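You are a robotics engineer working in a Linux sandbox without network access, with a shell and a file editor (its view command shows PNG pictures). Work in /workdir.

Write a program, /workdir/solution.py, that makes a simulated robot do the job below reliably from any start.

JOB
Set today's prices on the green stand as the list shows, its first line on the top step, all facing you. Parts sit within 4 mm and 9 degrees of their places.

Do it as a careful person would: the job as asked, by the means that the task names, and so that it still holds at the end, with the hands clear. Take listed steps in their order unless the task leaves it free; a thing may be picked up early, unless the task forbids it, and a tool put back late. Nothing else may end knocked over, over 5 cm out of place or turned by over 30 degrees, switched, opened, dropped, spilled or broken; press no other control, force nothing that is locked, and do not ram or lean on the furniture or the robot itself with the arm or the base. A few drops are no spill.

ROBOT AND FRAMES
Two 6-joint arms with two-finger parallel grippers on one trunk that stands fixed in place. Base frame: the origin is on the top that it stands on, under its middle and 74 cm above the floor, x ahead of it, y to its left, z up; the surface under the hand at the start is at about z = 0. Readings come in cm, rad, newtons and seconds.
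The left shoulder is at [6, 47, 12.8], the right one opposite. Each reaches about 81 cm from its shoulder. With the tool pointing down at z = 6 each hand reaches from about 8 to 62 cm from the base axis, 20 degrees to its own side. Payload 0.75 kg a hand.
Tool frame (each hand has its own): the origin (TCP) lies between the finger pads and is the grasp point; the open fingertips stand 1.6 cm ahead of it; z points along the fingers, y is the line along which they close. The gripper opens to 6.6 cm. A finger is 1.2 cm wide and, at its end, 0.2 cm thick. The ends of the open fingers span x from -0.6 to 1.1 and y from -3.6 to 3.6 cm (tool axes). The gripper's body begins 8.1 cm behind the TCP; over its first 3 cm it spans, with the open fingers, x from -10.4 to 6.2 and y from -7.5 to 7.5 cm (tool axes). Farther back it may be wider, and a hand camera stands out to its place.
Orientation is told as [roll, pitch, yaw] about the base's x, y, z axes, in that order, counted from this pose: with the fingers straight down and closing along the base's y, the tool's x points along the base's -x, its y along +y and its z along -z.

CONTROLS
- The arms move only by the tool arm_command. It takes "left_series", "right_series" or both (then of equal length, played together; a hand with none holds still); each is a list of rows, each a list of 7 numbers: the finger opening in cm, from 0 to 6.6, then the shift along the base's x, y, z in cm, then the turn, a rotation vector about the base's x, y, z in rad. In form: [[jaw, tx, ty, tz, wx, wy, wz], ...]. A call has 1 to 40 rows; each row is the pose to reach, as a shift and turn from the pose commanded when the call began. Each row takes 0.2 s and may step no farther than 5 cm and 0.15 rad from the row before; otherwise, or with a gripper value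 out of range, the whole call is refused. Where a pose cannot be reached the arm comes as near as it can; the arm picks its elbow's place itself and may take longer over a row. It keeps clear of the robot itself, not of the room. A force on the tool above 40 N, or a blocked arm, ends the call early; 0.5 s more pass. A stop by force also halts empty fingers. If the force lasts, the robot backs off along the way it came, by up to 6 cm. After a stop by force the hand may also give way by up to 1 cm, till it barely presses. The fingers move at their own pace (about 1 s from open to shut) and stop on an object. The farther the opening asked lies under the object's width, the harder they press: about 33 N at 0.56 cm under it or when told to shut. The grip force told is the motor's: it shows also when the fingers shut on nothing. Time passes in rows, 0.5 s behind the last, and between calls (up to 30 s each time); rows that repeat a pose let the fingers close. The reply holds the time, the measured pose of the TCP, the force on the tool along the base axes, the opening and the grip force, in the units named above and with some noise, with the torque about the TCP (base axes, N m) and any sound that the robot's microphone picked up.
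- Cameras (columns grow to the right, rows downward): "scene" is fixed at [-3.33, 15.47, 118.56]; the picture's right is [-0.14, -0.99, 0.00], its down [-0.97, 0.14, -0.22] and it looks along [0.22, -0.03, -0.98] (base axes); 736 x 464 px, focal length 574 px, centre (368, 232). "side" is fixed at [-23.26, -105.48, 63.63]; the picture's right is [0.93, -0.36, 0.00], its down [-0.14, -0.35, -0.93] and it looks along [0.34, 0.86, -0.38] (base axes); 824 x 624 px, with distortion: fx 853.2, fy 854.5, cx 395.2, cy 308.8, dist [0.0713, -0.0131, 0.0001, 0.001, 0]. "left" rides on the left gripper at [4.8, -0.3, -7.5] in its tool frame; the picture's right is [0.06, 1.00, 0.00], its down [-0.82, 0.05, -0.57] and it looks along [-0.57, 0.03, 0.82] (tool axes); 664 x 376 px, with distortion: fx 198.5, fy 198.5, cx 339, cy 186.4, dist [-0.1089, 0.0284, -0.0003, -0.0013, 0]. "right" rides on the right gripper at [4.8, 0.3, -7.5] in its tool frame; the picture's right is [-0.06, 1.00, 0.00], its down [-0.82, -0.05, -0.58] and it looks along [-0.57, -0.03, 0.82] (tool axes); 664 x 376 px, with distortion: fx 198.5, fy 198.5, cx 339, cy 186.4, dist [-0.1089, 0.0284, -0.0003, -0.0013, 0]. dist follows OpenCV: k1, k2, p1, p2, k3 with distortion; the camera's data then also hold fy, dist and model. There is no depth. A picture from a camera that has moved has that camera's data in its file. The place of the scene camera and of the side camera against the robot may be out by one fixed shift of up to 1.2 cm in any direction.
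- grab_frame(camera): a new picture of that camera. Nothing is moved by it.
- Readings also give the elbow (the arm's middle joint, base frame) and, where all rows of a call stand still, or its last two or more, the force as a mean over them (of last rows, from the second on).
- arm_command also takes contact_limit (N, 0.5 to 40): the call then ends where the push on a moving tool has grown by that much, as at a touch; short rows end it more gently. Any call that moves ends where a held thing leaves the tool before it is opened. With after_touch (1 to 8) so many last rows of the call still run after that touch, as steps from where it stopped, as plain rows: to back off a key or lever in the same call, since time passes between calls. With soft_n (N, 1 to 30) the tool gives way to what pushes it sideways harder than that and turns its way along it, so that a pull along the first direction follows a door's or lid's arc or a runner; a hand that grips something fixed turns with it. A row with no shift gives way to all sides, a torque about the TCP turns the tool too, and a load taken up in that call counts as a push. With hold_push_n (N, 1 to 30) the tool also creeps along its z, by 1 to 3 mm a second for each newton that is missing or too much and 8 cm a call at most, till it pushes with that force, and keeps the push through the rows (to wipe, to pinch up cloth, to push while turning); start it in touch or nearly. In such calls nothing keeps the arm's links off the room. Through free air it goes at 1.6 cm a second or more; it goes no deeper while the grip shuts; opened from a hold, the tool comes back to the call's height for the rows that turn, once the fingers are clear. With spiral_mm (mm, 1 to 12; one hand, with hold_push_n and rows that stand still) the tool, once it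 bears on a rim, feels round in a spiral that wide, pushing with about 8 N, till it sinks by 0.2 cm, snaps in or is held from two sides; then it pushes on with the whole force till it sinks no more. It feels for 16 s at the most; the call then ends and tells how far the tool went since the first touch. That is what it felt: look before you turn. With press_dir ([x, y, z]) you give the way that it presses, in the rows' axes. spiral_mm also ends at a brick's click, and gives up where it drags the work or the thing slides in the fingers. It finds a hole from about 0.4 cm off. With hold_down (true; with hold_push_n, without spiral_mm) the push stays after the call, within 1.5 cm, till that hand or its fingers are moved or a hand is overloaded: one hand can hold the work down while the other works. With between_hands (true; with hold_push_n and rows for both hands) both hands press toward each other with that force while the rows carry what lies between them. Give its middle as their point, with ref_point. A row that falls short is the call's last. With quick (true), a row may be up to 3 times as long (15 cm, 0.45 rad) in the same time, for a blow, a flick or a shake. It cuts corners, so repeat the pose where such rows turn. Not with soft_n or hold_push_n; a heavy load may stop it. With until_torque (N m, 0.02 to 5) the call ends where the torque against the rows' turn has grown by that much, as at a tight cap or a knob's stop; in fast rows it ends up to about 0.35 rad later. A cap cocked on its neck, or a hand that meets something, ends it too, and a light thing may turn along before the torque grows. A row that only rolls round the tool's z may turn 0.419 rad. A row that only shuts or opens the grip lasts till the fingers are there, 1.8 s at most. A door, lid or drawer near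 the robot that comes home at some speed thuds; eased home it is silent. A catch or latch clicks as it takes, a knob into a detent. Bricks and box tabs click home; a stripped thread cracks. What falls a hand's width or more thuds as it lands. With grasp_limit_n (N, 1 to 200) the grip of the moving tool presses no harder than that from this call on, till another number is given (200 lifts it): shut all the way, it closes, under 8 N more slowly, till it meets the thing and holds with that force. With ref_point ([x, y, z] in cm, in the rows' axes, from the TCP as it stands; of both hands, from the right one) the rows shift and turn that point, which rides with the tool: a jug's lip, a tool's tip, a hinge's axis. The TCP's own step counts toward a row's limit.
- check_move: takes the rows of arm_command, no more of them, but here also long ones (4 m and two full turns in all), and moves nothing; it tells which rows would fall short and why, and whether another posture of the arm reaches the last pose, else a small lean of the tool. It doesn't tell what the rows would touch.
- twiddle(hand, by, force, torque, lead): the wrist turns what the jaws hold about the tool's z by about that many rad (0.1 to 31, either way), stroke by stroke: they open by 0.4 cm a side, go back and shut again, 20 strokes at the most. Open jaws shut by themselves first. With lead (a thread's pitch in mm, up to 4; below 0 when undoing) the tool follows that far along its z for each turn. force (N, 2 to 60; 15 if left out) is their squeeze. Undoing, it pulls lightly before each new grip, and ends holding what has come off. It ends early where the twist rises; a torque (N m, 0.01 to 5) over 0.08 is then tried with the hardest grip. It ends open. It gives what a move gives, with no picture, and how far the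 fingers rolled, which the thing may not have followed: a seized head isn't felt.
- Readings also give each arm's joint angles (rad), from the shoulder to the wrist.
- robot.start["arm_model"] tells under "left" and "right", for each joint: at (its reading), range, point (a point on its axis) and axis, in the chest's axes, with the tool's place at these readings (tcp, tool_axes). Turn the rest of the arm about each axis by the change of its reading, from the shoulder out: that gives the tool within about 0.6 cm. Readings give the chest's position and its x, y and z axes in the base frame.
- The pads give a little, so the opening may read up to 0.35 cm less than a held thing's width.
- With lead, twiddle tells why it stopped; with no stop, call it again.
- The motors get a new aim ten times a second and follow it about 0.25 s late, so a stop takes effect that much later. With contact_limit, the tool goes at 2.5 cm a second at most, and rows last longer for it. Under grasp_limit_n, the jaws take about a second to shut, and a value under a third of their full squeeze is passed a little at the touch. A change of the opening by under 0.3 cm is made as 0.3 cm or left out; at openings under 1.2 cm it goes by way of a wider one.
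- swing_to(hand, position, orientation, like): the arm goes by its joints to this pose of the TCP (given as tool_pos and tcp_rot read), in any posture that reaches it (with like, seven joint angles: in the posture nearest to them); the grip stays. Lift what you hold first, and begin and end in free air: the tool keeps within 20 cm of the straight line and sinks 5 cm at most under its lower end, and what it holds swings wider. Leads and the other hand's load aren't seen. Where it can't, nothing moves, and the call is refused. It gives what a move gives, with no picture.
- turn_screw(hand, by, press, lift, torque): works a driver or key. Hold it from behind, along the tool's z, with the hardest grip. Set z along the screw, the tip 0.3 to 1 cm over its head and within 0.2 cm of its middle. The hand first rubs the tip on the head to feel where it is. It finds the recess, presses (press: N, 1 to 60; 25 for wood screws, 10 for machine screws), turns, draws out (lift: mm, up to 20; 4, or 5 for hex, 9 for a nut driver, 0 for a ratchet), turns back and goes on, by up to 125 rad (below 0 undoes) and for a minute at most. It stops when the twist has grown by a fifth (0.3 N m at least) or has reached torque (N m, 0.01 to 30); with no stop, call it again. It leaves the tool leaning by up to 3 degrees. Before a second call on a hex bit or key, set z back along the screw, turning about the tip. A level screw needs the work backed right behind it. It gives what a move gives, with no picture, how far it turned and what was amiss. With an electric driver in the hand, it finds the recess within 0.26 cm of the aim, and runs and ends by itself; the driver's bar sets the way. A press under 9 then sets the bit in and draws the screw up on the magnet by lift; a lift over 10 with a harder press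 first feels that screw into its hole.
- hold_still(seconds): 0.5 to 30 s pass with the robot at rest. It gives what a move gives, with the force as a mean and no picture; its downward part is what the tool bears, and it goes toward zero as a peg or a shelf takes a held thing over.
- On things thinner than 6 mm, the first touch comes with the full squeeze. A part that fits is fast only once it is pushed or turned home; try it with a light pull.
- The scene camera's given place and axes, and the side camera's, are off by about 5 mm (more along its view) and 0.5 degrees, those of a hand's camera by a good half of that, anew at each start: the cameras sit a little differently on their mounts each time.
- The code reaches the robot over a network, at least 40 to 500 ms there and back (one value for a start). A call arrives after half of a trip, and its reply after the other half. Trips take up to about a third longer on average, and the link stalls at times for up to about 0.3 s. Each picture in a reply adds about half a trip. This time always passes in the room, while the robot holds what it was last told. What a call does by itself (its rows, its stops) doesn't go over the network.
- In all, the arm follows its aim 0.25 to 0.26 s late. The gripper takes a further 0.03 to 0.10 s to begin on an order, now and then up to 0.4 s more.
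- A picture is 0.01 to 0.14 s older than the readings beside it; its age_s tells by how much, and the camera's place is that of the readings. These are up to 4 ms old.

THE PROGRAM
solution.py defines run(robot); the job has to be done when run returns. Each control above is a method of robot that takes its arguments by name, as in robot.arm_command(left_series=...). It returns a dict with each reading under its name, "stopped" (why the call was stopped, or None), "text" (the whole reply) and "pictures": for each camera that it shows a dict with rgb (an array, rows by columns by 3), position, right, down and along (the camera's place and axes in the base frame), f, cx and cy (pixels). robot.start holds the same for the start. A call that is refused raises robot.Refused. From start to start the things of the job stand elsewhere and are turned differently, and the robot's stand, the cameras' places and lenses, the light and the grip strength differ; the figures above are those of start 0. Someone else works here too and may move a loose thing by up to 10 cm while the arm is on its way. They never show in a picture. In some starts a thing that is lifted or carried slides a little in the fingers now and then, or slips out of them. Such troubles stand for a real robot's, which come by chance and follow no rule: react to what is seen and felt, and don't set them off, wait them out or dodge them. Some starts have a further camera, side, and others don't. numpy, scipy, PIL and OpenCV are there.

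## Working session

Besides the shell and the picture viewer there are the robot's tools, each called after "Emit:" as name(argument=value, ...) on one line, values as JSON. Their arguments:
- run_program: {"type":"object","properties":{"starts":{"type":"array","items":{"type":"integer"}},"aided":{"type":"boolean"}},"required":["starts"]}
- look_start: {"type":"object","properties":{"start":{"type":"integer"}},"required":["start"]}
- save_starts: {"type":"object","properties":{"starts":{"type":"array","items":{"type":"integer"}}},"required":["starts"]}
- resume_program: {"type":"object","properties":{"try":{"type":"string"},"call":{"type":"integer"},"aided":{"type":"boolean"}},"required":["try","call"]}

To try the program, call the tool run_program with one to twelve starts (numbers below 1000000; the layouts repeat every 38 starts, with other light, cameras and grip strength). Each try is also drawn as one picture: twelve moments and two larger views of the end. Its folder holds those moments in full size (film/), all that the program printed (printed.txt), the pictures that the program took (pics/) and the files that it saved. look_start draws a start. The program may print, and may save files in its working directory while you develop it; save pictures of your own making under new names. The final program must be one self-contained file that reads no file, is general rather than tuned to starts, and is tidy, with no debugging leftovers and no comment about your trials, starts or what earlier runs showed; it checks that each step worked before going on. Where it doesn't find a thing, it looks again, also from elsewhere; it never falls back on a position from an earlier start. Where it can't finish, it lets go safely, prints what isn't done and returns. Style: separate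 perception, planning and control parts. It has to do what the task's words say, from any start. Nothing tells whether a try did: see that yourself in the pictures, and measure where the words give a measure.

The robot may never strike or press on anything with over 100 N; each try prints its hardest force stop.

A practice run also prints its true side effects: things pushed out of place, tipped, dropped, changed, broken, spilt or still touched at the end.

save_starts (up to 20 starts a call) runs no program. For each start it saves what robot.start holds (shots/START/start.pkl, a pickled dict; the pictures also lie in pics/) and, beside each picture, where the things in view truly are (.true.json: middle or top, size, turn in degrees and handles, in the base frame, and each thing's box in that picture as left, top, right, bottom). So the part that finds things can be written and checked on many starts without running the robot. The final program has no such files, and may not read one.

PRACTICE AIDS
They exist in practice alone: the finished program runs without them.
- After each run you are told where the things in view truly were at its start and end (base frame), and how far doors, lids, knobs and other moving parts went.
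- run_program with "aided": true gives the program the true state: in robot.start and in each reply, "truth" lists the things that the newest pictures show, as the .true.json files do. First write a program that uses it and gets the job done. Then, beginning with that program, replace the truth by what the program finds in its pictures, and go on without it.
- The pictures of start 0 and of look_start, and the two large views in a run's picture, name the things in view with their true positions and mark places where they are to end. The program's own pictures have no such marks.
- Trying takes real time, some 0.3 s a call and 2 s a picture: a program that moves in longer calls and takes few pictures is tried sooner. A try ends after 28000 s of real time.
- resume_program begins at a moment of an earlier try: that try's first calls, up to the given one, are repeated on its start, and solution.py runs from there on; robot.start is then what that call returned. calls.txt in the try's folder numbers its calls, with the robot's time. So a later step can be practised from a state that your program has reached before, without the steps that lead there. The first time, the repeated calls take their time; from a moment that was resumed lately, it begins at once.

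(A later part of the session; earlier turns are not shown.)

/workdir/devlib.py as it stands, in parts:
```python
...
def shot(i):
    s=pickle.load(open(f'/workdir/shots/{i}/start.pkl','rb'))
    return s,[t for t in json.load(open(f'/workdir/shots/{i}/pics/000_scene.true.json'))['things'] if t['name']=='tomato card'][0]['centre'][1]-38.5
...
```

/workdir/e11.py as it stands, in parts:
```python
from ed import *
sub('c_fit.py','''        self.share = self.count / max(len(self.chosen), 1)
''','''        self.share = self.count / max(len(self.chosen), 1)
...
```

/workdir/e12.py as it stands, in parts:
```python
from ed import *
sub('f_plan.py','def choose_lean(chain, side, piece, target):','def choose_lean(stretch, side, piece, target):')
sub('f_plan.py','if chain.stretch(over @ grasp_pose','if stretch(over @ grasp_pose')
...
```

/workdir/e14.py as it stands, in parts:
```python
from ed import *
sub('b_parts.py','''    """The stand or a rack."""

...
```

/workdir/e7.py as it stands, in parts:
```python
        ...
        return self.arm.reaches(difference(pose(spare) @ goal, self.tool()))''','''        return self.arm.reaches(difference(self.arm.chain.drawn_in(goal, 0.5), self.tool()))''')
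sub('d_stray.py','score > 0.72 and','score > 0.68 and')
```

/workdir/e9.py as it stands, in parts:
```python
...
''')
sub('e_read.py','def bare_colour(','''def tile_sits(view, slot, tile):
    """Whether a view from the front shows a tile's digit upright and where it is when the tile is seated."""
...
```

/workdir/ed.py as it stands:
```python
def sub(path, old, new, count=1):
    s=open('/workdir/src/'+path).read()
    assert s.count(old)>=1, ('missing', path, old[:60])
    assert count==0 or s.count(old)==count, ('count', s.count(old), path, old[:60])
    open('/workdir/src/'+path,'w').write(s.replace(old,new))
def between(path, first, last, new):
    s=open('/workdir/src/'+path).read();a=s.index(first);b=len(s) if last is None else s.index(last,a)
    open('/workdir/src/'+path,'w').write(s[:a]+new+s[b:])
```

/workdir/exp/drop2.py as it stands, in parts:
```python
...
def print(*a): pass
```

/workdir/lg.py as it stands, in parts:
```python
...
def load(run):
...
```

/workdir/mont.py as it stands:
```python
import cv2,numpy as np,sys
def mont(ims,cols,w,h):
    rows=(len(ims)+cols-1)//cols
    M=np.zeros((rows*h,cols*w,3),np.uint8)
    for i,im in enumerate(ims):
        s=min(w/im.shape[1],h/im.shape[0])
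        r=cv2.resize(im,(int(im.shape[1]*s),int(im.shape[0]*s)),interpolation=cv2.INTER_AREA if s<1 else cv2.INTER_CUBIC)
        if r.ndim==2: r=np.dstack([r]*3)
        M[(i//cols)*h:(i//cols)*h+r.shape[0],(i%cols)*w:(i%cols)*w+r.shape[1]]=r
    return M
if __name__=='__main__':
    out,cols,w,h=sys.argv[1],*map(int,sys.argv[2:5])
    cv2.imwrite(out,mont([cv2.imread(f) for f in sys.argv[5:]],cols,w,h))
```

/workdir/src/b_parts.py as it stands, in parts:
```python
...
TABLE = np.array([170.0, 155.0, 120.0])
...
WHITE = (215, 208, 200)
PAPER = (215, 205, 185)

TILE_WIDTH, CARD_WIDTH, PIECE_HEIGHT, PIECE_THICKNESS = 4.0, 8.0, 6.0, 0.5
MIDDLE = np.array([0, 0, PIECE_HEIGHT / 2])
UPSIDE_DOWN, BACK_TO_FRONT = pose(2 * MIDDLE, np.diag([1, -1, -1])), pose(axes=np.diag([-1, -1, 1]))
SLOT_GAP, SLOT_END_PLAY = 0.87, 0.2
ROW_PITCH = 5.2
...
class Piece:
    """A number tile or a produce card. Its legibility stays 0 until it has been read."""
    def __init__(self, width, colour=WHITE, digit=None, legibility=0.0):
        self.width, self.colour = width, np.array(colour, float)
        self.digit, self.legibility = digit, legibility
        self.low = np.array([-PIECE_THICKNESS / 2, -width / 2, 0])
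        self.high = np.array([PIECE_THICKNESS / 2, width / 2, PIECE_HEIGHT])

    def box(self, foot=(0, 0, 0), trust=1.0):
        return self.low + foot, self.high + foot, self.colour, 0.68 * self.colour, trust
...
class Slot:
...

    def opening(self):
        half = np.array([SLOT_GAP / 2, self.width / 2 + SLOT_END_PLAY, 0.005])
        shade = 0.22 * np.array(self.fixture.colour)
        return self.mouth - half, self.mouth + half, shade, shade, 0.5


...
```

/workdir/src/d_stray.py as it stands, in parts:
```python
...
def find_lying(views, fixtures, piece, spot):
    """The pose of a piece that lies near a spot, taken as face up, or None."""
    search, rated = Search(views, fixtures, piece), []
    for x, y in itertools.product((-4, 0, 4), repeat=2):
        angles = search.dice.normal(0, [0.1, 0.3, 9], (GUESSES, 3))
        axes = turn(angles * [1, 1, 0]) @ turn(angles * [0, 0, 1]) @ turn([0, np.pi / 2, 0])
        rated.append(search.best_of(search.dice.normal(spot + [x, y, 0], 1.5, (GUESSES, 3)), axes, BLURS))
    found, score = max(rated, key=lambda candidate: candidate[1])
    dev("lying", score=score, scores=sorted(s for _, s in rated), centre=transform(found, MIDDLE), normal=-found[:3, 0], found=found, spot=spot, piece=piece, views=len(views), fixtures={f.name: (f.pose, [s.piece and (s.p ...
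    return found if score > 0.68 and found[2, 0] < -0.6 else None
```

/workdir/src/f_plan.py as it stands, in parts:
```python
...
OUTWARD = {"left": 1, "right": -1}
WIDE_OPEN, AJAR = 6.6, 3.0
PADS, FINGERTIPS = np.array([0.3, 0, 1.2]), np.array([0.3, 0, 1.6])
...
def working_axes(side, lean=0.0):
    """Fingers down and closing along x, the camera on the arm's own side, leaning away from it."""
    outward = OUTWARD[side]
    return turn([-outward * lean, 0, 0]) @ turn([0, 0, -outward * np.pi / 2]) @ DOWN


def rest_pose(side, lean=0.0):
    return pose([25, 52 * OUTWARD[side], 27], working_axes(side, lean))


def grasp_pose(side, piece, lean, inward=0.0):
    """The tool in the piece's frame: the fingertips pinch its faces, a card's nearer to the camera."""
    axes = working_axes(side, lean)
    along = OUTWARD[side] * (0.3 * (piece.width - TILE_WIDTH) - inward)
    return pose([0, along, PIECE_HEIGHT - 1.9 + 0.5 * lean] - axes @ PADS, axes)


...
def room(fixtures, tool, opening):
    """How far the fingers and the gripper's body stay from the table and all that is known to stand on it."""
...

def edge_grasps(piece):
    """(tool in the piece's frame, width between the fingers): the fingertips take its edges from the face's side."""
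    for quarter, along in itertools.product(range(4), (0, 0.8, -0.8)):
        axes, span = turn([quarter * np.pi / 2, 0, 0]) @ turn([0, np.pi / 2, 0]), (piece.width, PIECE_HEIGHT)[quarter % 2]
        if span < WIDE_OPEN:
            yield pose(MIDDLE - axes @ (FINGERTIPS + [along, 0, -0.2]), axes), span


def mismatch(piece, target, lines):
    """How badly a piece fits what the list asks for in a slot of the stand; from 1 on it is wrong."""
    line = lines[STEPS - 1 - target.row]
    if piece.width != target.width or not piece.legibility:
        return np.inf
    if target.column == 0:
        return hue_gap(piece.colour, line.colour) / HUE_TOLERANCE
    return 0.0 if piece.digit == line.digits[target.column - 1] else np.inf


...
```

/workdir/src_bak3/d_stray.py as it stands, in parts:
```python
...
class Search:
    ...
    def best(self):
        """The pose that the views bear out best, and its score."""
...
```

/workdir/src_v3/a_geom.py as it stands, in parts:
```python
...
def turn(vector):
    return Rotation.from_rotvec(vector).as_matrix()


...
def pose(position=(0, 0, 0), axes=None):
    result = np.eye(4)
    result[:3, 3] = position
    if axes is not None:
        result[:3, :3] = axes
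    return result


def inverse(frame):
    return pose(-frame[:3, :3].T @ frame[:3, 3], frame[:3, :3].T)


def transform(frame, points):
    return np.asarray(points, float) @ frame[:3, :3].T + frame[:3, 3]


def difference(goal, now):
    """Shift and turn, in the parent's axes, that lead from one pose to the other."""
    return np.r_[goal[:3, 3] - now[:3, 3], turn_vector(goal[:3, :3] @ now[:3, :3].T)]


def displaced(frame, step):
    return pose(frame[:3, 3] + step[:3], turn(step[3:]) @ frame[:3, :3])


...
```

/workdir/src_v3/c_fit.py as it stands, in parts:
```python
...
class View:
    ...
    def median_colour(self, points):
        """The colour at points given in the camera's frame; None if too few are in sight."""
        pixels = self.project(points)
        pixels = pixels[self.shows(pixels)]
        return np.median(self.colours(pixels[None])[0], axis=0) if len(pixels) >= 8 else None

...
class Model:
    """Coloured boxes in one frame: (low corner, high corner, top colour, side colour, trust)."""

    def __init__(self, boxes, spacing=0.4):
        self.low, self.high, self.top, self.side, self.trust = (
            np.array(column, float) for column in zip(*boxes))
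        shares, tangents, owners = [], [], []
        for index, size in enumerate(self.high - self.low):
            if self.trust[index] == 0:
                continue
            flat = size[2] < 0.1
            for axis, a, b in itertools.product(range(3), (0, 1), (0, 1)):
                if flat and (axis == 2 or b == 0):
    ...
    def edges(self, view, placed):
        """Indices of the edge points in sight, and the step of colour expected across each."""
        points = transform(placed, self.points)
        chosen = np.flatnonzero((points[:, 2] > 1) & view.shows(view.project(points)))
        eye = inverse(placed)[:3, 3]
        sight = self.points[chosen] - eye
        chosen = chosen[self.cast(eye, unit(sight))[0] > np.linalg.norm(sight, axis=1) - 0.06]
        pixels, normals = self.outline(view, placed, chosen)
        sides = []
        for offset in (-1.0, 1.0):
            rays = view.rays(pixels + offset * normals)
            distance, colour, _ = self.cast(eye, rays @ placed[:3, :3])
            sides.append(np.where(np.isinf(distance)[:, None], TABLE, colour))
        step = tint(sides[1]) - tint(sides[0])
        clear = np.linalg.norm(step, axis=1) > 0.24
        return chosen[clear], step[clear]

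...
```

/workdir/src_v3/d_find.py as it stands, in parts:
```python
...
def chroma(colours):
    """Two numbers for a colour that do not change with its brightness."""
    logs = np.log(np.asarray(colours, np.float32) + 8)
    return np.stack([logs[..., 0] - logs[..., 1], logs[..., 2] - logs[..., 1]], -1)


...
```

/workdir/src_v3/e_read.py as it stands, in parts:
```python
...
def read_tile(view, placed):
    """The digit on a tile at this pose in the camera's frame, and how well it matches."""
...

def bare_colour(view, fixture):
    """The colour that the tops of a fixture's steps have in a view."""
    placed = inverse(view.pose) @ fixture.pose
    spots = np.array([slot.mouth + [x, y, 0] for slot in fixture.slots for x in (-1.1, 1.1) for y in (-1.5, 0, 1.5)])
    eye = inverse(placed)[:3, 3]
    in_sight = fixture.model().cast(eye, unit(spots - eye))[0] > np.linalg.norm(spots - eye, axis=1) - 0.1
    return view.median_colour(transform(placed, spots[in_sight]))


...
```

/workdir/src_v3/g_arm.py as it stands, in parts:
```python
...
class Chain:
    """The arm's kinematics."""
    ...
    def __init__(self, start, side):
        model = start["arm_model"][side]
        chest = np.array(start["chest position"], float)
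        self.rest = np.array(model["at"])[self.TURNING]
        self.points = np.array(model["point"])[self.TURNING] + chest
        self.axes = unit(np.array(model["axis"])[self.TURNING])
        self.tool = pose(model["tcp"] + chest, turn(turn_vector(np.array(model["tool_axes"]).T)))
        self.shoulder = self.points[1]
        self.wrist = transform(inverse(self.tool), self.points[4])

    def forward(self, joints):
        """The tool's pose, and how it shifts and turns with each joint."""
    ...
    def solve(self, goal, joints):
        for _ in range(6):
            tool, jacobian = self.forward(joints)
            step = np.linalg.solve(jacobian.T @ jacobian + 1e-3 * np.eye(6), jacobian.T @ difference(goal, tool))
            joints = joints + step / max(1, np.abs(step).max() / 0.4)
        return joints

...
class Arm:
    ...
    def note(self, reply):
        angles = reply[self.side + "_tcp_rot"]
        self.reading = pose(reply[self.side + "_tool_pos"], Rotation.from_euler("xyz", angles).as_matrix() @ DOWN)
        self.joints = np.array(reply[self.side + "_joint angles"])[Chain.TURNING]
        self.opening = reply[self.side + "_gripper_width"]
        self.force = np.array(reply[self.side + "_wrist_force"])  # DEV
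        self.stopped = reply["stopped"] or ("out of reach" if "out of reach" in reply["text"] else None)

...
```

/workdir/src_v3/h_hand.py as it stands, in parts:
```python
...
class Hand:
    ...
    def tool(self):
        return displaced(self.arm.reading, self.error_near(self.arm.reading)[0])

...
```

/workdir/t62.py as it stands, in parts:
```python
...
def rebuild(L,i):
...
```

View /workdir/v/a.png

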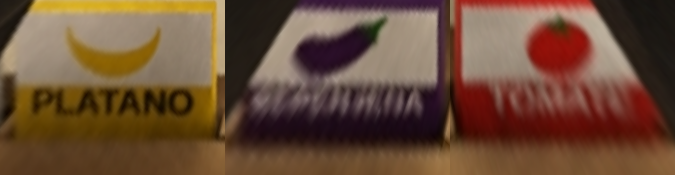

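```bash
cd /workdir && cat exp/drop2.py; cat mkdev.sh; cat ed.py; cat t87.py; ls runs | tail -15; nproc; cat lg.py
```

```text
def _drop(job, hand, source, target, rng):
    """let go on the way; gives the true state of the piece"""
    robot, side, piece = job.robot, hand.side, source.piece
    before = robot.grab_frame(camera="scene")["truth"]
    lean = choose_lean(hand.stretch, side, piece, target)
    hand.pick(source, lean, job.fixtures)
    real = hand.arm.play
    def play(origin, poses):
        hand.arm.play = real
        rows = [[0.0] + difference(goal, origin).tolist() for goal in poses]
        lift = next(i for i, r in enumerate(rows) if r[3] > max(q[3] for q in rows) - 0.5)
        k = min(lift + int(rng.choice([0, 1, 2, 2, 3, 3, 4, 4, 5, 6, 8])), len(rows) - 2)
        for r in rows[k:]: r[0] = 1.3
        hand.arm.note(robot.arm_command(**{side + "_series": rows[:k + 3]}))
        hand.arm.friction.travelled([hand.arm.joints - j0]); hand.arm.jaw = 1.3
        raise Trouble("DROP")
    j0 = hand.arm.joints
    hand.arm.play = play
    with attempt(): hand.place(target, job.fixtures)
    hand.arm.play = real
    hand.let_go()

def _odd(job, truth):
    seats = [transform(s.seat(), MIDDLE) for f in job.fixtures for s in f.slots]
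    return [t for t in truth if "centre" in t and (t.get("tilt", 0) > 8)]

def _exp(robot):
    job = Job(robot); rng = np.random.default_rng(int(abs(robot.start["left_tool_pos"][0]) * 1000 + abs(robot.start["right_tool_pos"][1]) * 100))
    job.find_fixtures()
    for hand in job.hands.values(): hand.calibrate()
    job.survey()
    plan = job.plan(); drops = sorted(rng.choice(16, 6, replace=False)); bad = []
    for count, (side, source, target) in enumerate(plan[:drops[-1] + 1]):
        if any(np.linalg.norm(np.array(t["centre"][:2]) - s.seat()[:2, 3]) < 4 + s.width / 2 for t in bad for s in ((source,) if count in drops else (source, target))): continue
        with attempt():
            if count not in drops:
                job.move(side, source, target); continue
            hand, piece = job.use(side), source.piece
            _drop(job, hand, source, target, rng)
            spots = [hand.parted_at, source.seat()[:3, 3]]; first = len(_LOG)
            for spot in (*spots, np.mean(spots, 0) + [-2, 0, 0]):
                views = hand.look_from(ROUND_VIEWS, spot, piece, job.fixtures)
                dev("set", spot=spot, piece=piece, views=len(views), side=side, fixtures={f.name: (f.pose, [s.piece and (s.piece.width, s.piece.colour, s.trust) for s in f.slots]) for f in job.fixtures})
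            seen = []
            for k_, e in _LOG[first:]:
                if k_ == "grab_frame": seen += [t for t in _odd(job, e["reply"]["truth"]) if t not in seen]
            new = [t for t in seen if all(np.linalg.norm(np.subtract(t["centre"], b["centre"])) > 0.5 for b in bad)]
            bad += new
            if new:
                spot = np.array(new[0]["centre"])
                views = hand.look_from(ROUND_VIEWS, spot, piece, job.fixtures)
                dev("set", spot=spot, piece=piece, views=len(views), side=side, fixtures={f.name: (f.pose, [s.piece and (s.piece.width, s.piece.colour, s.trust) for s in f.slots]) for f in job.fixtures})
            dev("dropped", truth=new, first=first, count=count)
    job.finish()
_run = _exp
def print(*a): pass
cat src/[a-z]_*.py > solution.py
def sub(path, old, new, count=1):
    s=open('/workdir/src/'+path).read()
    assert s.count(old)>=1, ('missing', path, old[:60])
    assert count==0 or s.count(old)==count, ('count', s.count(old), path, old[:60])
    open('/workdir/src/'+path,'w').write(s.replace(old,new))
def between(path, first, last, new):
    s=open('/workdir/src/'+path).read();a=s.index(first);b=len(s) if last is None else s.index(last,a)
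    open('/workdir/src/'+path,'w').write(s[:a]+new+s[b:])
from t62 import *
def ld(t): return {**pickle.load(open(f'{t}0.pkl','rb')),**pickle.load(open(f'{t}1.pkl','rb'))}
a=ld('ly');best={}
for (n,j),x in sorted(a.items()):
    if x['true'] is not None and np.linalg.norm(transform(x['found'],MIDDLE)-x['true'])<1 and x['score']>max(.75,best.get(n,(0,))[0]): best[n]=(x['score'],j,x)
last=None
for n,(s,j,x) in best.items():
    if x['run']!=last: L=load(x['run']);last=x['run']
    fx,views=rebuild(L,j);p=L[j][1]['piece'];piece=Piece(p['width'],p['colour'],p['digit'])
    rs=[(room(fx,x['found']@g@pose([0,0,-.4]),min(sp+.8,6.6)),sp) for g,sp in edge_grasps(piece)]
    print(n,x['t']['name'][-4:],x['t']['centre'],'n',-x['found'][:3,0],' | '.join('%d: '%rs[k][1]+' '.join('%.1f'%r for r,_ in rs[k:k+3]) for k in range(0,len(rs),3)))
029_start523
029_start525
029_start530
029_start533
029_start540
029_start552
029_start566
030_start105
030_start11
030_start112
030_start120
030_start2
030_start23
030_start3
030_start31
2
"""usage: lg.py RUN [from to kinds]  -> prints log;  lg.py RUN pic i j k -> v/a.png overlays for log entries"""
from devlib import *
def load(run):
    d=glob.glob(f'/workdir/runs/*{run}')[0];L=pickle.load(open(d+'/log.pkl','rb'))
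    files=[f for f in sorted(glob.glob(d+'/pics/*.png'),key=lambda f:int(os.path.basename(f).split('_')[0])) if not os.path.basename(f).startswith('000')]
    n=0;cur=None
    for k,e in L:
        if k=='grab_frame':
            cur=dict(e['reply']['pictures'][e['args']['camera']]);cur['file']=files[n] if n<len(files) else None;n+=1
        e['pic']=cur
    return L
def getview(e):
    p=dict(e['pic']);p['rgb']=cv2.imread(p['file'])[...,::-1];return View(p)
def getmodel(e,sp=.4):
    m=e['model'];return Model(list(zip(m['low'],m['high'],m['top'],m['side'],m['trust'])),sp)
def getfit(e): f=e['fit'];return Fit(f['placed'],f['chosen'],f['matched'])
def f6(v): return '[%5.2f %5.2f %5.2f |%5.1f %5.1f %5.1f]'%(*v[:3],*np.degrees(v[3:]))
def mi(v): return ' '.join('%d'%round(x*1000) for x in v)
def line(k,e):
    if k=='look': return f"{e['side'][0]} {e['name'][:7]} n{e['fit']['count']} {e['fit']['share']:.2f} jump{f6(e['jump'])} sp{e['span']}"
    if k=='held': return f"c{e['corners']} foot{int(e['foot'])} step{np.round(e['step']*[1,1,57.3],2)}" 
    if k=='steer': return f6(e['error'])
    if k=='nudge': return f"w {mi(e['wanted'])} | m {mi(e['moved'])} | s {mi(e['slack'])} | p {mi(e['play'])}"
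    if k=='arm_command': return e['reply']['stopped'] or ([l for l in e['reply']['text'].split('\n') if 'sound' in l or 'heard' in l] or None)
    if k in('grab_frame','start'): return None
    return ' '.join(f'{a}={np.round(b,2) if isinstance(b,(float,np.ndarray)) else b}' for a,b in e.items() if a!='pic' and np.ndim(b)<2 and not isinstance(b,dict))
if __name__=='__main__':
    L=load(sys.argv[1]);a=sys.argv[2:]
    if a and a[0] in('pic','zoom','raw'):
        ims=[]
        for i in map(int,a[1:]):
            k,e=L[i];v=getview(e);s=2 if a[0]=='pic' else 4
            im=draw(v,getmodel(e,.2 if k=='held' else .4),getfit(e),s) if 'fit' in e and a[0]!='raw' else draw(v,None,Fit(None),s)
            ims.append(im[:480,340:1000] if s==2 else im[0:1080,1140:1560])
        cv2.imwrite('/workdir/v/a.png',mont(ims,min(3,len(ims)),660,480) if s==2 else mont(ims,len(ims),280,720))
    else:
        for i,(k,e) in list(enumerate(L))[int(a[0]) if a else 0:int(a[1]) if len(a)>1 else None]:
            if len(a)>2 and k not in a[2:]: continue
            t=line(k,e)
            if t: print(i,k,t)
```

```bash
cd /workdir && cat t85.py; cat devlib.py | head -60; cat mkdrops.py
```

```text
"""replay drop sets: t85.py PART [stand]"""
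from t62 import *
import devlib
LOG=[];devlib.dev=lambda k,**d:LOG.append((k,d))
part=int(sys.argv[1]);out={};n=0
for d in sorted(glob.glob('runs/030*')):
    r=os.path.basename(d);L=load(r);T0=L[0][1]['reply']['truth']
    for i,(k,e) in enumerate(L):
        if k!='dropped': continue
        n+=1
        if n%2!=part: continue
        t=next((t for t in e['truth'] if t['tilt']>12),None)
        for j in [j for j in range(e['first'],i) if L[j][0]=='set']:
            s=L[j][1]
            if s['views']<2: continue
            fx,views=rebuild(L,j);p=s['piece'];piece=Piece(p['width'],p['colour'],p['digit'])
            rack=fx[1 if s['side']=='left' else 2];seats=np.array([transform(q.seat(),MIDDLE) for q in rack.slots])
            ds=[seats[np.argmin(np.linalg.norm(seats-u['centre'],axis=1))]-u['centre'] for u in T0 if 'centre' in u]
            off=np.median([x for x in ds if np.linalg.norm(x)<2.6],0)
            LOG.clear();(find_standing if len(sys.argv)>2 else find_lying)(views,fx,piece,s['spot']);f=LOG[-1][1]
            out[n,j]=dict(run=r,score=f['score'],found=f['found'],true=t and np.array(t['centre'])+off,spot=s['spot'],t=t)
pickle.dump(out,open(f'{"st" if len(sys.argv)>2 else "ly"}{part}.pkl','wb'))
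import glob,pickle,json,time,sys,os
for _f in sorted(glob.glob('/workdir/src/[a-y]_*.py')): exec(compile(open(_f).read(),_f,'exec'))
from mont import mont
np.set_printoptions(precision=2,suppress=True,linewidth=170)
def draw(view,model,fit,s=2,im=None,g=.7):
    if im is None: im=cv2.resize((255*(view.rgb[...,::-1]/255)**g).astype(np.uint8),None,fx=s,fy=s,interpolation=cv2.INTER_CUBIC)
    if len(fit.chosen):
      px,_=model.outline(view,fit.placed,fit.chosen)
      for q,m in zip(px,fit.matched): cv2.circle(im,tuple(np.round((q+.5)*s-.5).astype(int)),1,(255,255,0) if m else (0,0,255),-1)
    return im
def shot(i):
    s=pickle.load(open(f'/workdir/shots/{i}/start.pkl','rb'))
    return s,[t for t in json.load(open(f'/workdir/shots/{i}/pics/000_scene.true.json'))['things'] if t['name']=='tomato card'][0]['centre'][1]-38.5
SHOTS=sorted(int(x) for x in os.listdir('/workdir/shots'))
def dev(*a,**k): pass
"""collect drop samples -> v/drops.pkl"""
from lg import *
import __main__, types
mod=types.ModuleType('solution');mod.Piece=Piece;sys.modules['solution']=mod
out=[]
for r in sys.argv[1:]:
 for d in sorted(glob.glob(f'/workdir/runs/{r}*')):
  L=load(os.path.basename(d));T0=[t for t in L[0][1]['reply']['truth']]
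  for i,(k,e) in enumerate(L):
    if k=='grab_frame': tr=e['reply'].get('truth',[])
    if k=='gripped': cur=None
    if k=='drop':
        before=tr;cur=dict(key=f"{os.path.basename(d)}:{i}",**{a:b for a,b in e.items() if a!='pic'},views=[],truth=[],before=tr);out.append(cur)
    if k=='look' and out and 'cur' in dir() and cur and e['opening']>6:
        cur['views'].append((i,e['pic'],e['tool']@e['mount'],e['mount'],e['fit']['count'],e['fit']['share']))
        cur['truth']+=[t for t in tr if 'centre' in t and t not in cur['truth']]
for m in out:
    c=transform(m['seat'],[0,0,3]);b=min(m['before'],key=lambda t:np.linalg.norm(t.get('centre',[0,0,0])-c))
    cand=[t for t in m['truth'] if t['name']==b['name']] if np.linalg.norm(b['centre']-c)<2.3 else []
    m['t']=t=min(cand,key=lambda t:np.linalg.norm(t['centre']-c),default=None)
    print(m['key'][9:],m['side'][0],m['slot'],'k',m['k'],len(m['views']),t and ((np.array(t['centre'])-b['centre']).round(1).tolist(),t['yaw']+90,t['tilt']),end=' | ')
pickle.dump(out,open('v/drops.pkl','wb'))
```

```bash
cd /workdir && cat t62.py | head -30; cat > t89.py <<'E'
from t62 import *
def ld(t): return {**pickle.load(open(f'{t}0.pkl','rb')),**pickle.load(open(f'{t}1.pkl','rb'))}
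a,b=ld('ly'),ld('st')
last=None
for (n,j),x in sorted(a.items()):
    y=b[n,j]
    if n!=last: print('\n',n,x['run'][9:],x['t'] and (x['t']['name'][-4:],x['t']['tilt']),end=': ');last=n
    d=lambda q:'-' if q['true'] is None else '%.1f'%np.linalg.norm(transform(q['found'],MIDDLE)-q['true'])
    print('L%.2f(%s) S%.2f(%s)'%(x['score'],d(x),y['score'],d(y)),end=' | ')
E
python t89.py
```

```text
"""replay 'found' entries: t62.py RUN idx"""
from lg import *
def rebuild(L,i):
    e=L[i][1]
    fx=[make_stand(),make_rack('left'),make_rack('right')]
    for f in fx:
        f.pose,sl=e['fixtures'][f.name]
        for s,p in zip(f.slots,sl):
            s.note(None) if not p else s.note(Piece(p[0],p[1]),p[2])
    looks=[j for j in range(i) if L[j][0]=='look'][-e['views']:]
    return fx,[mkview(L[j][1]) for j in looks]
def mkview(l):
    v=getview(l);v.pose=l['tool']@l['mount']
    for sign,hull in itertools.product((-1,1),FINGER_HULLS):
        v.hide(transform(inverse(l['mount']),finger_points(hull,max(l['opening'],.5),sign)),2)
    return v
def outline(im,v,P,piece,col,s=3):
    c=transform(inverse(v.pose)@P,piece.corners())
    for a,b in ((0,1),(1,3),(3,2),(2,0),(5,7),(1,5),(3,7)):
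        px=v.project(np.linspace(c[a],c[b],12))
        cv2.polylines(im,[np.int32((px+.5)*s)],False,col,1)
if __name__=='__main__':
    L=load(sys.argv[1]);i=int(sys.argv[2]);e=L[i][1]
    fx,views=rebuild(L,i);p=e['piece'];piece=Piece(p['width'],p['colour'],p['digit'])
    slots=empty_slots(fx,e['spot'])[:3];print([str(s) for s in slots],e['spot'])
    for found,score in Search(views,fx,piece,slots).candidates():
        print('%.2f %.1f'%(score,digit_support(views,piece,found)),transform(found,MIDDLE),np.degrees(turn_vector(found[:3,:3])))
    ims=[]
    for v in views:
        im=cv2.resize(np.uint8(v.rgb[...,::-1]),None,fx=3,fy=3,interpolation=cv2.INTER_CUBIC)

 1 105 ('tile', 90): L0.65(21.0) S0.60(24.3) | L1.05(0.2) S0.37(6.1) | L1.05(0.2) S0.53(18.0) | L1.02(0.2) S0.35(6.0) | 
 2 105 None: L0.59(-) S0.60(-) | L0.65(-) S0.49(-) | L0.58(-) S0.40(-) | 
 3 105 None: L0.60(-) S0.95(-) | L0.55(-) S0.89(-) | L0.66(-) S0.90(-) | L0.54(-) S0.91(-) | 
 4 105 ('card', 31): L0.63(15.1) S0.55(15.9) | L0.62(5.0) S0.48(5.0) | L0.64(0.9) S0.54(2.4) | L0.76(0.8) S0.54(2.9) | 
 5 105 ('tile', 90): L0.58(18.1) S0.62(17.4) | L1.05(12.1) S0.44(12.9) | L0.96(0.2) S0.55(7.2) | L0.91(0.2) S0.68(7.3) | 
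 6 11 ('tile', 55): L0.91(0.2) S0.60(9.3) | L0.60(21.4) S0.41(13.7) | L0.78(0.3) S0.50(3.8) | L0.90(0.2) S0.53(6.8) | 
 7 11 ('tile', 90): L0.71(32.9) S0.61(33.4) | L0.64(14.3) S0.46(19.3) | L0.55(31.0) S0.47(16.8) | L1.08(0.1) S0.28(18.3) | 
 8 11 ('tile', 90): L0.62(20.6) S0.43(9.1) | L0.55(2.3) S0.49(0.5) | L0.61(4.8) S0.43(11.2) | L0.61(11.4) S0.69(0.2) | 
 9 11 ('tile', 83): L0.65(7.0) S0.57(10.8) | L0.56(14.2) S0.46(9.0) | L0.88(0.1) S0.57(9.8) | L0.73(0.5) S0.46(9.3) | 
 10 11 ('tile', 90): L0.91(0.1) S0.49(3.2) | L0.91(0.2) S0.63(2.2) | L0.92(0.2) S0.59(2.0) | L0.92(0.1) S0.51(2.8) | 
 11 112 ('card', 106): L0.97(0.1) S0.35(5.3) | L1.00(0.1) S0.42(5.5) | L0.96(0.1) S0.47(5.0) | L0.98(0.1) S0.28(5.2) | 
 12 112 None: L0.66(-) S0.52(-) | L0.63(-) S0.53(-) | L0.65(-) S0.43(-) | 
 13 112 ('tile', 90): L0.56(7.1) S0.84(0.1) | L0.59(1.4) S0.74(0.2) | L0.63(7.5) S0.79(0.1) | L0.55(5.3) S0.84(0.1) | 
 14 112 ('tile', 67): L0.58(57.9) S0.79(52.6) | L0.60(58.3) S0.78(52.6) | L0.60(56.7) S0.83(52.6) | L0.61(56.6) S0.83(52.6) | 
 15 112 ('tile', 90): L0.71(19.7) S0.55(10.8) | L0.90(18.3) S0.47(21.4) | L0.85(0.4) S0.63(4.8) | L0.95(0.3) S0.46(4.6) | 
 16 120 ('tile', 64): L0.76(0.8) S0.54(12.9) | L0.77(0.1) S0.40(3.8) | L0.82(0.2) S0.48(12.5) | L0.79(0.1) S0.36(11.9) | 
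 17 120 None: L0.57(-) S0.63(-) | L0.68(-) S0.37(-) | L0.62(-) S0.56(-) | 
 18 120 ('card', 72): L0.51(13.6) S0.42(3.2) | L0.54(5.7) S0.79(0.2) | L0.61(2.9) S0.79(0.1) | L0.53(4.6) S0.82(0.1) | 
 19 120 ('tile', 90): L0.87(0.1) S0.60(13.5) | L0.93(0.1) S0.47(2.6) | L0.97(0.1) S0.57(11.6) | L0.97(0.1) S0.55(10.0) | 
 20 2 ('tile', 83): L0.82(0.3) S0.56(8.1) | L0.68(18.0) S0.46(11.9) | L0.69(1.2) S0.39(14.0) | L0.79(0.5) S0.48(8.0) | 
 21 2 ('tile', 64): L0.69(0.4) S0.59(14.7) | L0.94(0.2) S0.50(3.2) | L0.91(0.2) S0.40(2.6) | L0.87(0.0) S0.37(4.0) | 
 22 2 ('tile', 22): L0.71(5.4) S0.97(0.0) | L0.65(6.3) S1.03(0.1) | L0.70(2.8) S0.96(0.1) | L0.71(0.7) S0.98(0.1) | 
 23 2 None: L0.82(-) S0.79(-) | L0.60(-) S0.54(-) | L0.76(-) S0.54(-) | 
 24 23 ('tile', 91): L0.99(0.1) S0.56(9.0) | L0.78(2.4) S0.44(6.2) | L0.96(0.1) S0.45(8.8) | L0.95(0.2) S0.50(9.0) | 
 25 23 ('card', 85): L0.57(11.7) S0.44(4.1) | L0.79(0.1) S0.47(3.4) | L0.79(1.3) S0.47(2.9) | L0.51(10.8) S0.44(4.1) | 
 26 23 ('tile', 27): L0.65(10.0) S0.61(7.6) | L0.61(6.9) S0.43(3.1) | L0.78(9.7) S0.51(6.6) | L0.71(9.6) S0.48(6.9) | 
 27 3 None: L0.65(-) S0.75(-) | L0.72(-) S0.74(-) | L0.57(-) S0.78(-) | L0.56(-) S0.79(-) | 
 28 3 None: L0.54(-) S0.91(-) | L0.58(-) S0.90(-) | L0.67(-) S0.92(-) | L0.61(-) S0.91(-) | 
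 29 3 None: L0.56(-) S0.89(-) | L0.72(-) S0.93(-) | L0.56(-) S0.95(-) | L0.70(-) S0.92(-) | 
 30 3 ('tile', 87): L0.92(0.3) S0.51(11.4) | L0.59(14.3) S0.39(6.1) | L0.85(0.2) S0.62(7.9) | L0.67(1.6) S0.51(11.0) | 
 31 31 ('tile', 90): L0.94(0.1) S0.45(2.6) | L0.95(0.1) S0.43(6.8) | L0.95(0.1) S0.46(2.5) | L0.94(0.1) S0.49(1.6) | 
 32 31 None: L0.68(-) S0.44(-) | L0.56(-) S0.82(-) | L0.66(-) S0.79(-) | L0.62(-) S0.80(-) | 
 33 31 ('card', 90): L0.93(0.2) S0.44(11.3) | L1.04(0.1) S0.44(6.5) | L1.02(0.1) S0.45(3.8) | L1.03(0.1) S0.47(5.2) | 
 34 31 ('tile', 116): L0.64(18.0) S0.59(14.6) | L0.66(0.6) S0.42(14.1) | L0.90(0.1) S0.49(12.9) | L0.87(0.2) S0.54(12.3) | 
```

```bash
cd /workdir && cp -r src src_bak4 && cat > e17.py <<'E'
from ed import *
sub('c_fit.py','''    """Coloured boxes in one frame: (low corner, high corner, top colour, side colour, trust)."""

    def __init__(self, boxes, spacing=0.4):
''','''    """Coloured boxes before a backdrop: (low corner, high corner, top colour, side colour, trust)."""

    def __init__(self, boxes, spacing=0.4, backdrop=TABLE):
        self.backdrop = backdrop
''')
sub('c_fit.py','[:, None], TABLE, colour)','[:, None], self.backdrop, colour)')
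sub('b_parts.py','PAPER = (215, 205, 185)\n','PAPER = (215, 205, 185)\nDARK = (60, 60, 60)\n')
sub('b_parts.py','''        self.high = np.array([PIECE_THICKNESS / 2, width / 2, PIECE_HEIGHT])
''','''        self.high = np.array([PIECE_THICKNESS / 2, width / 2, PIECE_HEIGHT])
        self.short_side = min(width, PIECE_HEIGHT)
''')
sub('b_parts.py','''    def opening(self):''','''    def has_lying_piece(self):
        return self.offset[2, 0] < -LYING_FLATNESS

    def opening(self):''')
sub('b_parts.py','SLOT_GAP, SLOT_END_PLAY = ','LYING_FLATNESS = 0.6\nSLOT_GAP, SLOT_END_PLAY = ')
sub('d_stray.py','score > 0.68 and found[2, 0] < -0.6','score > 0.75 and found[2, 0] < -LYING_FLATNESS')
sub('e_read.py','''def bare_colour(''','''def shows_face(view, piece, found):
    """Whether a view shows a piece's face, the right way up, at this pose: a tile's digit or a card's white label."""
    placed = inverse(view.pose) @ found
    if piece.width == TILE_WIDTH:
        digit, legibility = read_tile(view, placed)
        dev("face", digit=digit, legibility=legibility)  # DEV
        return digit == piece.digit and legibility > 0
    patch = np.array(list(itertools.product([-PIECE_THICKNESS / 2], (-3.1, -2.6, 2.6, 3.1), np.linspace(-0.6, 0.6, 5))))
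    label, band = (view.median_colour(transform(placed, patch + [0, 0, z])) for z in (4.6, 1.2))
    if label is None or band is None or inverse(placed)[0, 3] > 0:
        return False
    dev("face", label=label, band=band, d=float(np.linalg.norm(chroma(band) - chroma(WHITE)) - np.linalg.norm(chroma(label) - chroma(WHITE))))  # DEV
    return np.linalg.norm(chroma(band) - chroma(WHITE)) > np.linalg.norm(chroma(label) - chroma(WHITE)) + 0.3


def bare_colour(''')
between('f_plan.py','def edge_grasps(','def mismatch(','''def edge_opening(piece):
    return min(piece.short_side + 0.8, WIDE_OPEN)


def edge_grasps(fixtures, piece, lying):
    """The tool's poses in a lying piece's frame that have room to take it by its long edges, the best first."""
    rated, lengthwise = [], np.pi / 2 * (piece.width > PIECE_HEIGHT)
    for roll, tilt, along in itertools.product((0, np.pi), (0, 0.25, -0.25), (0, 0.8, -0.8)):
        axes = turn([lengthwise + roll, 0, 0]) @ turn([0, np.pi / 2, 0])
        tips = MIDDLE + axes @ [along, 0, PIECE_THICKNESS / 2 - 0.5 * abs(tilt)]
        grasp = pose(tips, axes @ turn([0, tilt, 0])) @ pose(-FINGERTIPS)
        gap = room(fixtures, lying @ grasp @ pose([0, 0, -0.45]), edge_opening(piece))
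        if gap > 0.08:
            rated.append((min(gap, 0.3) - 0.3 * abs(tilt) - 0.06 * abs(along), grasp))
    return [grasp for _, grasp in sorted(rated, key=lambda option: -option[0])]


def offering_pose(giver, hold, taking):
    """The giver's tool where the other hand, leaning toward it and rolled by a quarter turn, has this grasp."""
    taker = pose(MEETING_POINT, working_axes(OTHER[giver], np.pi / 4))
    options = [taker @ pose(axes=turn([0, 0, roll])) @ inverse(hold @ taking) for roll in (np.pi / 2, -np.pi / 2)]
    return min(options, key=lambda tool: tool[2, 2])


''')
sub('f_plan.py','WIDE_OPEN, AJAR = ','OTHER = {"left": "right", "right": "left"}\nMEETING_POINT = (24, 0, 26)\nWIDE_OPEN, AJAR = ')
E
python e17.py && cat > t90.py <<'E'
from t62 import *
def ld(t): return {**pickle.load(open(f'{t}0.pkl','rb')),**pickle.load(open(f'{t}1.pkl','rb'))}
a=ld('ly');best={}
for (n,j),x in sorted(a.items()):
    if x['true'] is not None and np.linalg.norm(transform(x['found'],MIDDLE)-x['true'])<1 and x['score']>max(.75,best.get(n,(0,))[0]): best[n]=(x['score'],j,x)
last=None
for n,(s,j,x) in best.items():
    if x['run']!=last: L=load(x['run']);last=x['run']
    fx,views=rebuild(L,j);p=L[j][1]['piece'];piece=Piece(p['width'],p['colour'],p['digit'])
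    g=edge_grasps(fx,piece,x['found'])
    print(n,x['t']['name'][-4:],x['t']['centre'],'n',-x['found'][:3,0],'long',x['found'][:3,2],len(g))
s,_=shot(0)
print(s['arm_model']['left']['range'])
for giver in OUTWARD:
  cg,ct=Chain(s,giver),Chain(s,OTHER[giver])
  def path(c,side,poses):
    q=np.array(s[side+'_joint angles'])[Chain.TURNING];here=c.forward(q)[0]
    for g in poses:
        d=difference(g,here)
        for t in np.linspace(0,1,15): q=c.solve(displaced(here,d*t),q)
        here=g
    return np.degrees(q).round()
  for w,lean,inw in((4,.1,0),(4,.6,0),(8,.3,-1.6),(8,.7,-1.6)):
    piece=Piece(w);lying=pose([30,0,.25],turn([0,np.pi/2,0]));g=edge_grasps([],piece,lying)[0];taking=grasp_pose(OTHER[giver],piece,lean,inw)
    out=[]
    for flip in (np.eye(4),UPSIDE_DOWN,BACK_TO_FRONT,UPSIDE_DOWN@BACK_TO_FRONT):
        hold=inverse(g)@flip;T=offering_pose(giver,hold,taking)
        out.append(path(cg,giver,[rest_pose(giver),pose(MEETING_POINT,working_axes(giver,.78)),T])[5])
    print(giver,w,lean,out,path(cg,giver,[rest_pose(giver),T]),path(ct,OTHER[giver],[rest_pose(OTHER[giver]),T@hold@taking]))
E
python t90.py
```

```text
1 tile [11.0, -17.5, 0.3] n [-0.01  0.01  1.  ] long [-0.34 -0.94  0.01] 14
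4 card [21.9, 35.1, 5.3] n [ 0.82 -0.03  0.57] long [ 0.57  0.05 -0.82] 0
5 tile [16.2, -6.5, 0.9] n [-0.01  0.28  0.96] long [-1.   -0.01 -0.01] 0
6 tile [18.9, 6.6, 3.9] n [-0.57  0.02  0.82] long [-0.82 -0.02 -0.57] 5
7 tile [32.3, -42.5, 0.3] n [ 0.04 -0.01  1.  ] long [-0.68 -0.73  0.02] 9
9 tile [26.0, -16.4, 0.6] n [ 0.09 -0.1   0.99] long [-1.    0.01  0.09] 0
10 tile [23.8, 25.9, 4.1] n [-0.03  0.05  1.  ] long [ 1.   -0.07  0.03] 10
11 card [12.2, -22.8, 1.1] n [-0.3   0.    0.95] long [0.95 0.   0.3 ] 18
15 tile [18.1, 2.0, 3.3] n [-0.5  -0.1   0.86] long [ 0.06 -1.   -0.08] 8
16 tile [23.3, 27.6, 5.3] n [0.45 0.02 0.89] long [ 0.89 -0.02 -0.45] 7
19 tile [19.3, -15.2, 2.9] n [-0.03 -0.04  1.  ] long [ 1.   -0.04  0.02] 14
20 tile [21.5, -11.5, 0.6] n [-0.08 -0.02  1.  ] long [ 1.   -0.    0.08] 0
21 tile [23.3, 29.7, 5.3] n [0.47 0.05 0.88] long [-0.88  0.04  0.47] 5
24 tile [17.8, -9.5, 2.6] n [-0.49 -0.02  0.87] long [-0.04  1.    0.01] 4
25 card [18.7, 45.0, 5.7] n [ 0.81 -0.01  0.59] long [-0.06  0.99  0.1 ] 8
30 tile [19.8, 21.4, 0.4] n [-0.02 -0.15  0.99] long [-1.   -0.01 -0.02] 0
31 tile [14.9, 16.1, 1.7] n [-0.07  0.01  1.  ] long [ 0.7  -0.71  0.06] 11
33 card [25.1, -42.3, 4.1] n [0.04 0.   1.  ] long [-0.94 -0.35  0.04] 0
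34 tile [23.3, -27.5, 5.3] n [0.43 0.02 0.9 ] long [ 0.9  -0.01 -0.43] 5
[[-3.05433, 3.05433], [-1.81514, 1.22173], [0.0, 0.0], [0.03491, 3.10669], [-3.05433, 3.05433], [-1.8326, 2.19911], [-3.05433, 3.05433]]
left 4 0.1 [np.float64(-37.0), np.float64(-218.0), np.float64(-50.0), np.float64(129.0)] [ 58.  -1.  98.  31.  47. 129.] [  61.    3.   91.   27.   48. -130.]
left 4 0.6 [np.float64(-8.0), np.float64(-188.0), np.float64(-80.0), np.float64(99.0)] [57. -0. 97. 31. 48. 99.] [  61.    3.   91.   27.   48. -130.]
left 8 0.3 [np.float64(-121.0), np.float64(58.0), np.float64(-149.0), np.float64(30.0)] [ 61.  -3. 101.  29.  45.  30.] [  61.    3.   91.   27.   48. -130.]
left 8 0.7 [np.float64(-98.0), np.float64(80.0), np.float64(-176.0), np.float64(4.0)] [ 59.  -3. 102.  31.  45.   4.] [  61.    3.   91.   27.   48. -130.]
right 4 0.1 [np.float64(-37.0), np.float64(-218.0), np.float64(-50.0), np.float64(129.0)] [ 58.  -1.  98.  31.  47. 129.] [  61.    3.   91.   27.   48. -130.]
right 4 0.6 [np.float64(-8.0), np.float64(-188.0), np.float64(-80.0), np.float64(99.0)] [57. -0. 97. 31. 48. 99.] [  61.    3.   91.   27.   48. -130.]
right 8 0.3 [np.float64(58.0), np.float64(-121.0), np.float64(30.0), np.float64(-149.0)] [  62.   -4.  103.   29.   44. -149.] [  61.    3.   91.   27.   48. -130.]
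right 8 0.7 [np.float64(80.0), np.float64(-98.0), np.float64(4.0), np.float64(-176.0)] [  60.   -4.  104.   31.   44. -176.] [  61.    3.   91.   27.   48. -130.]
```

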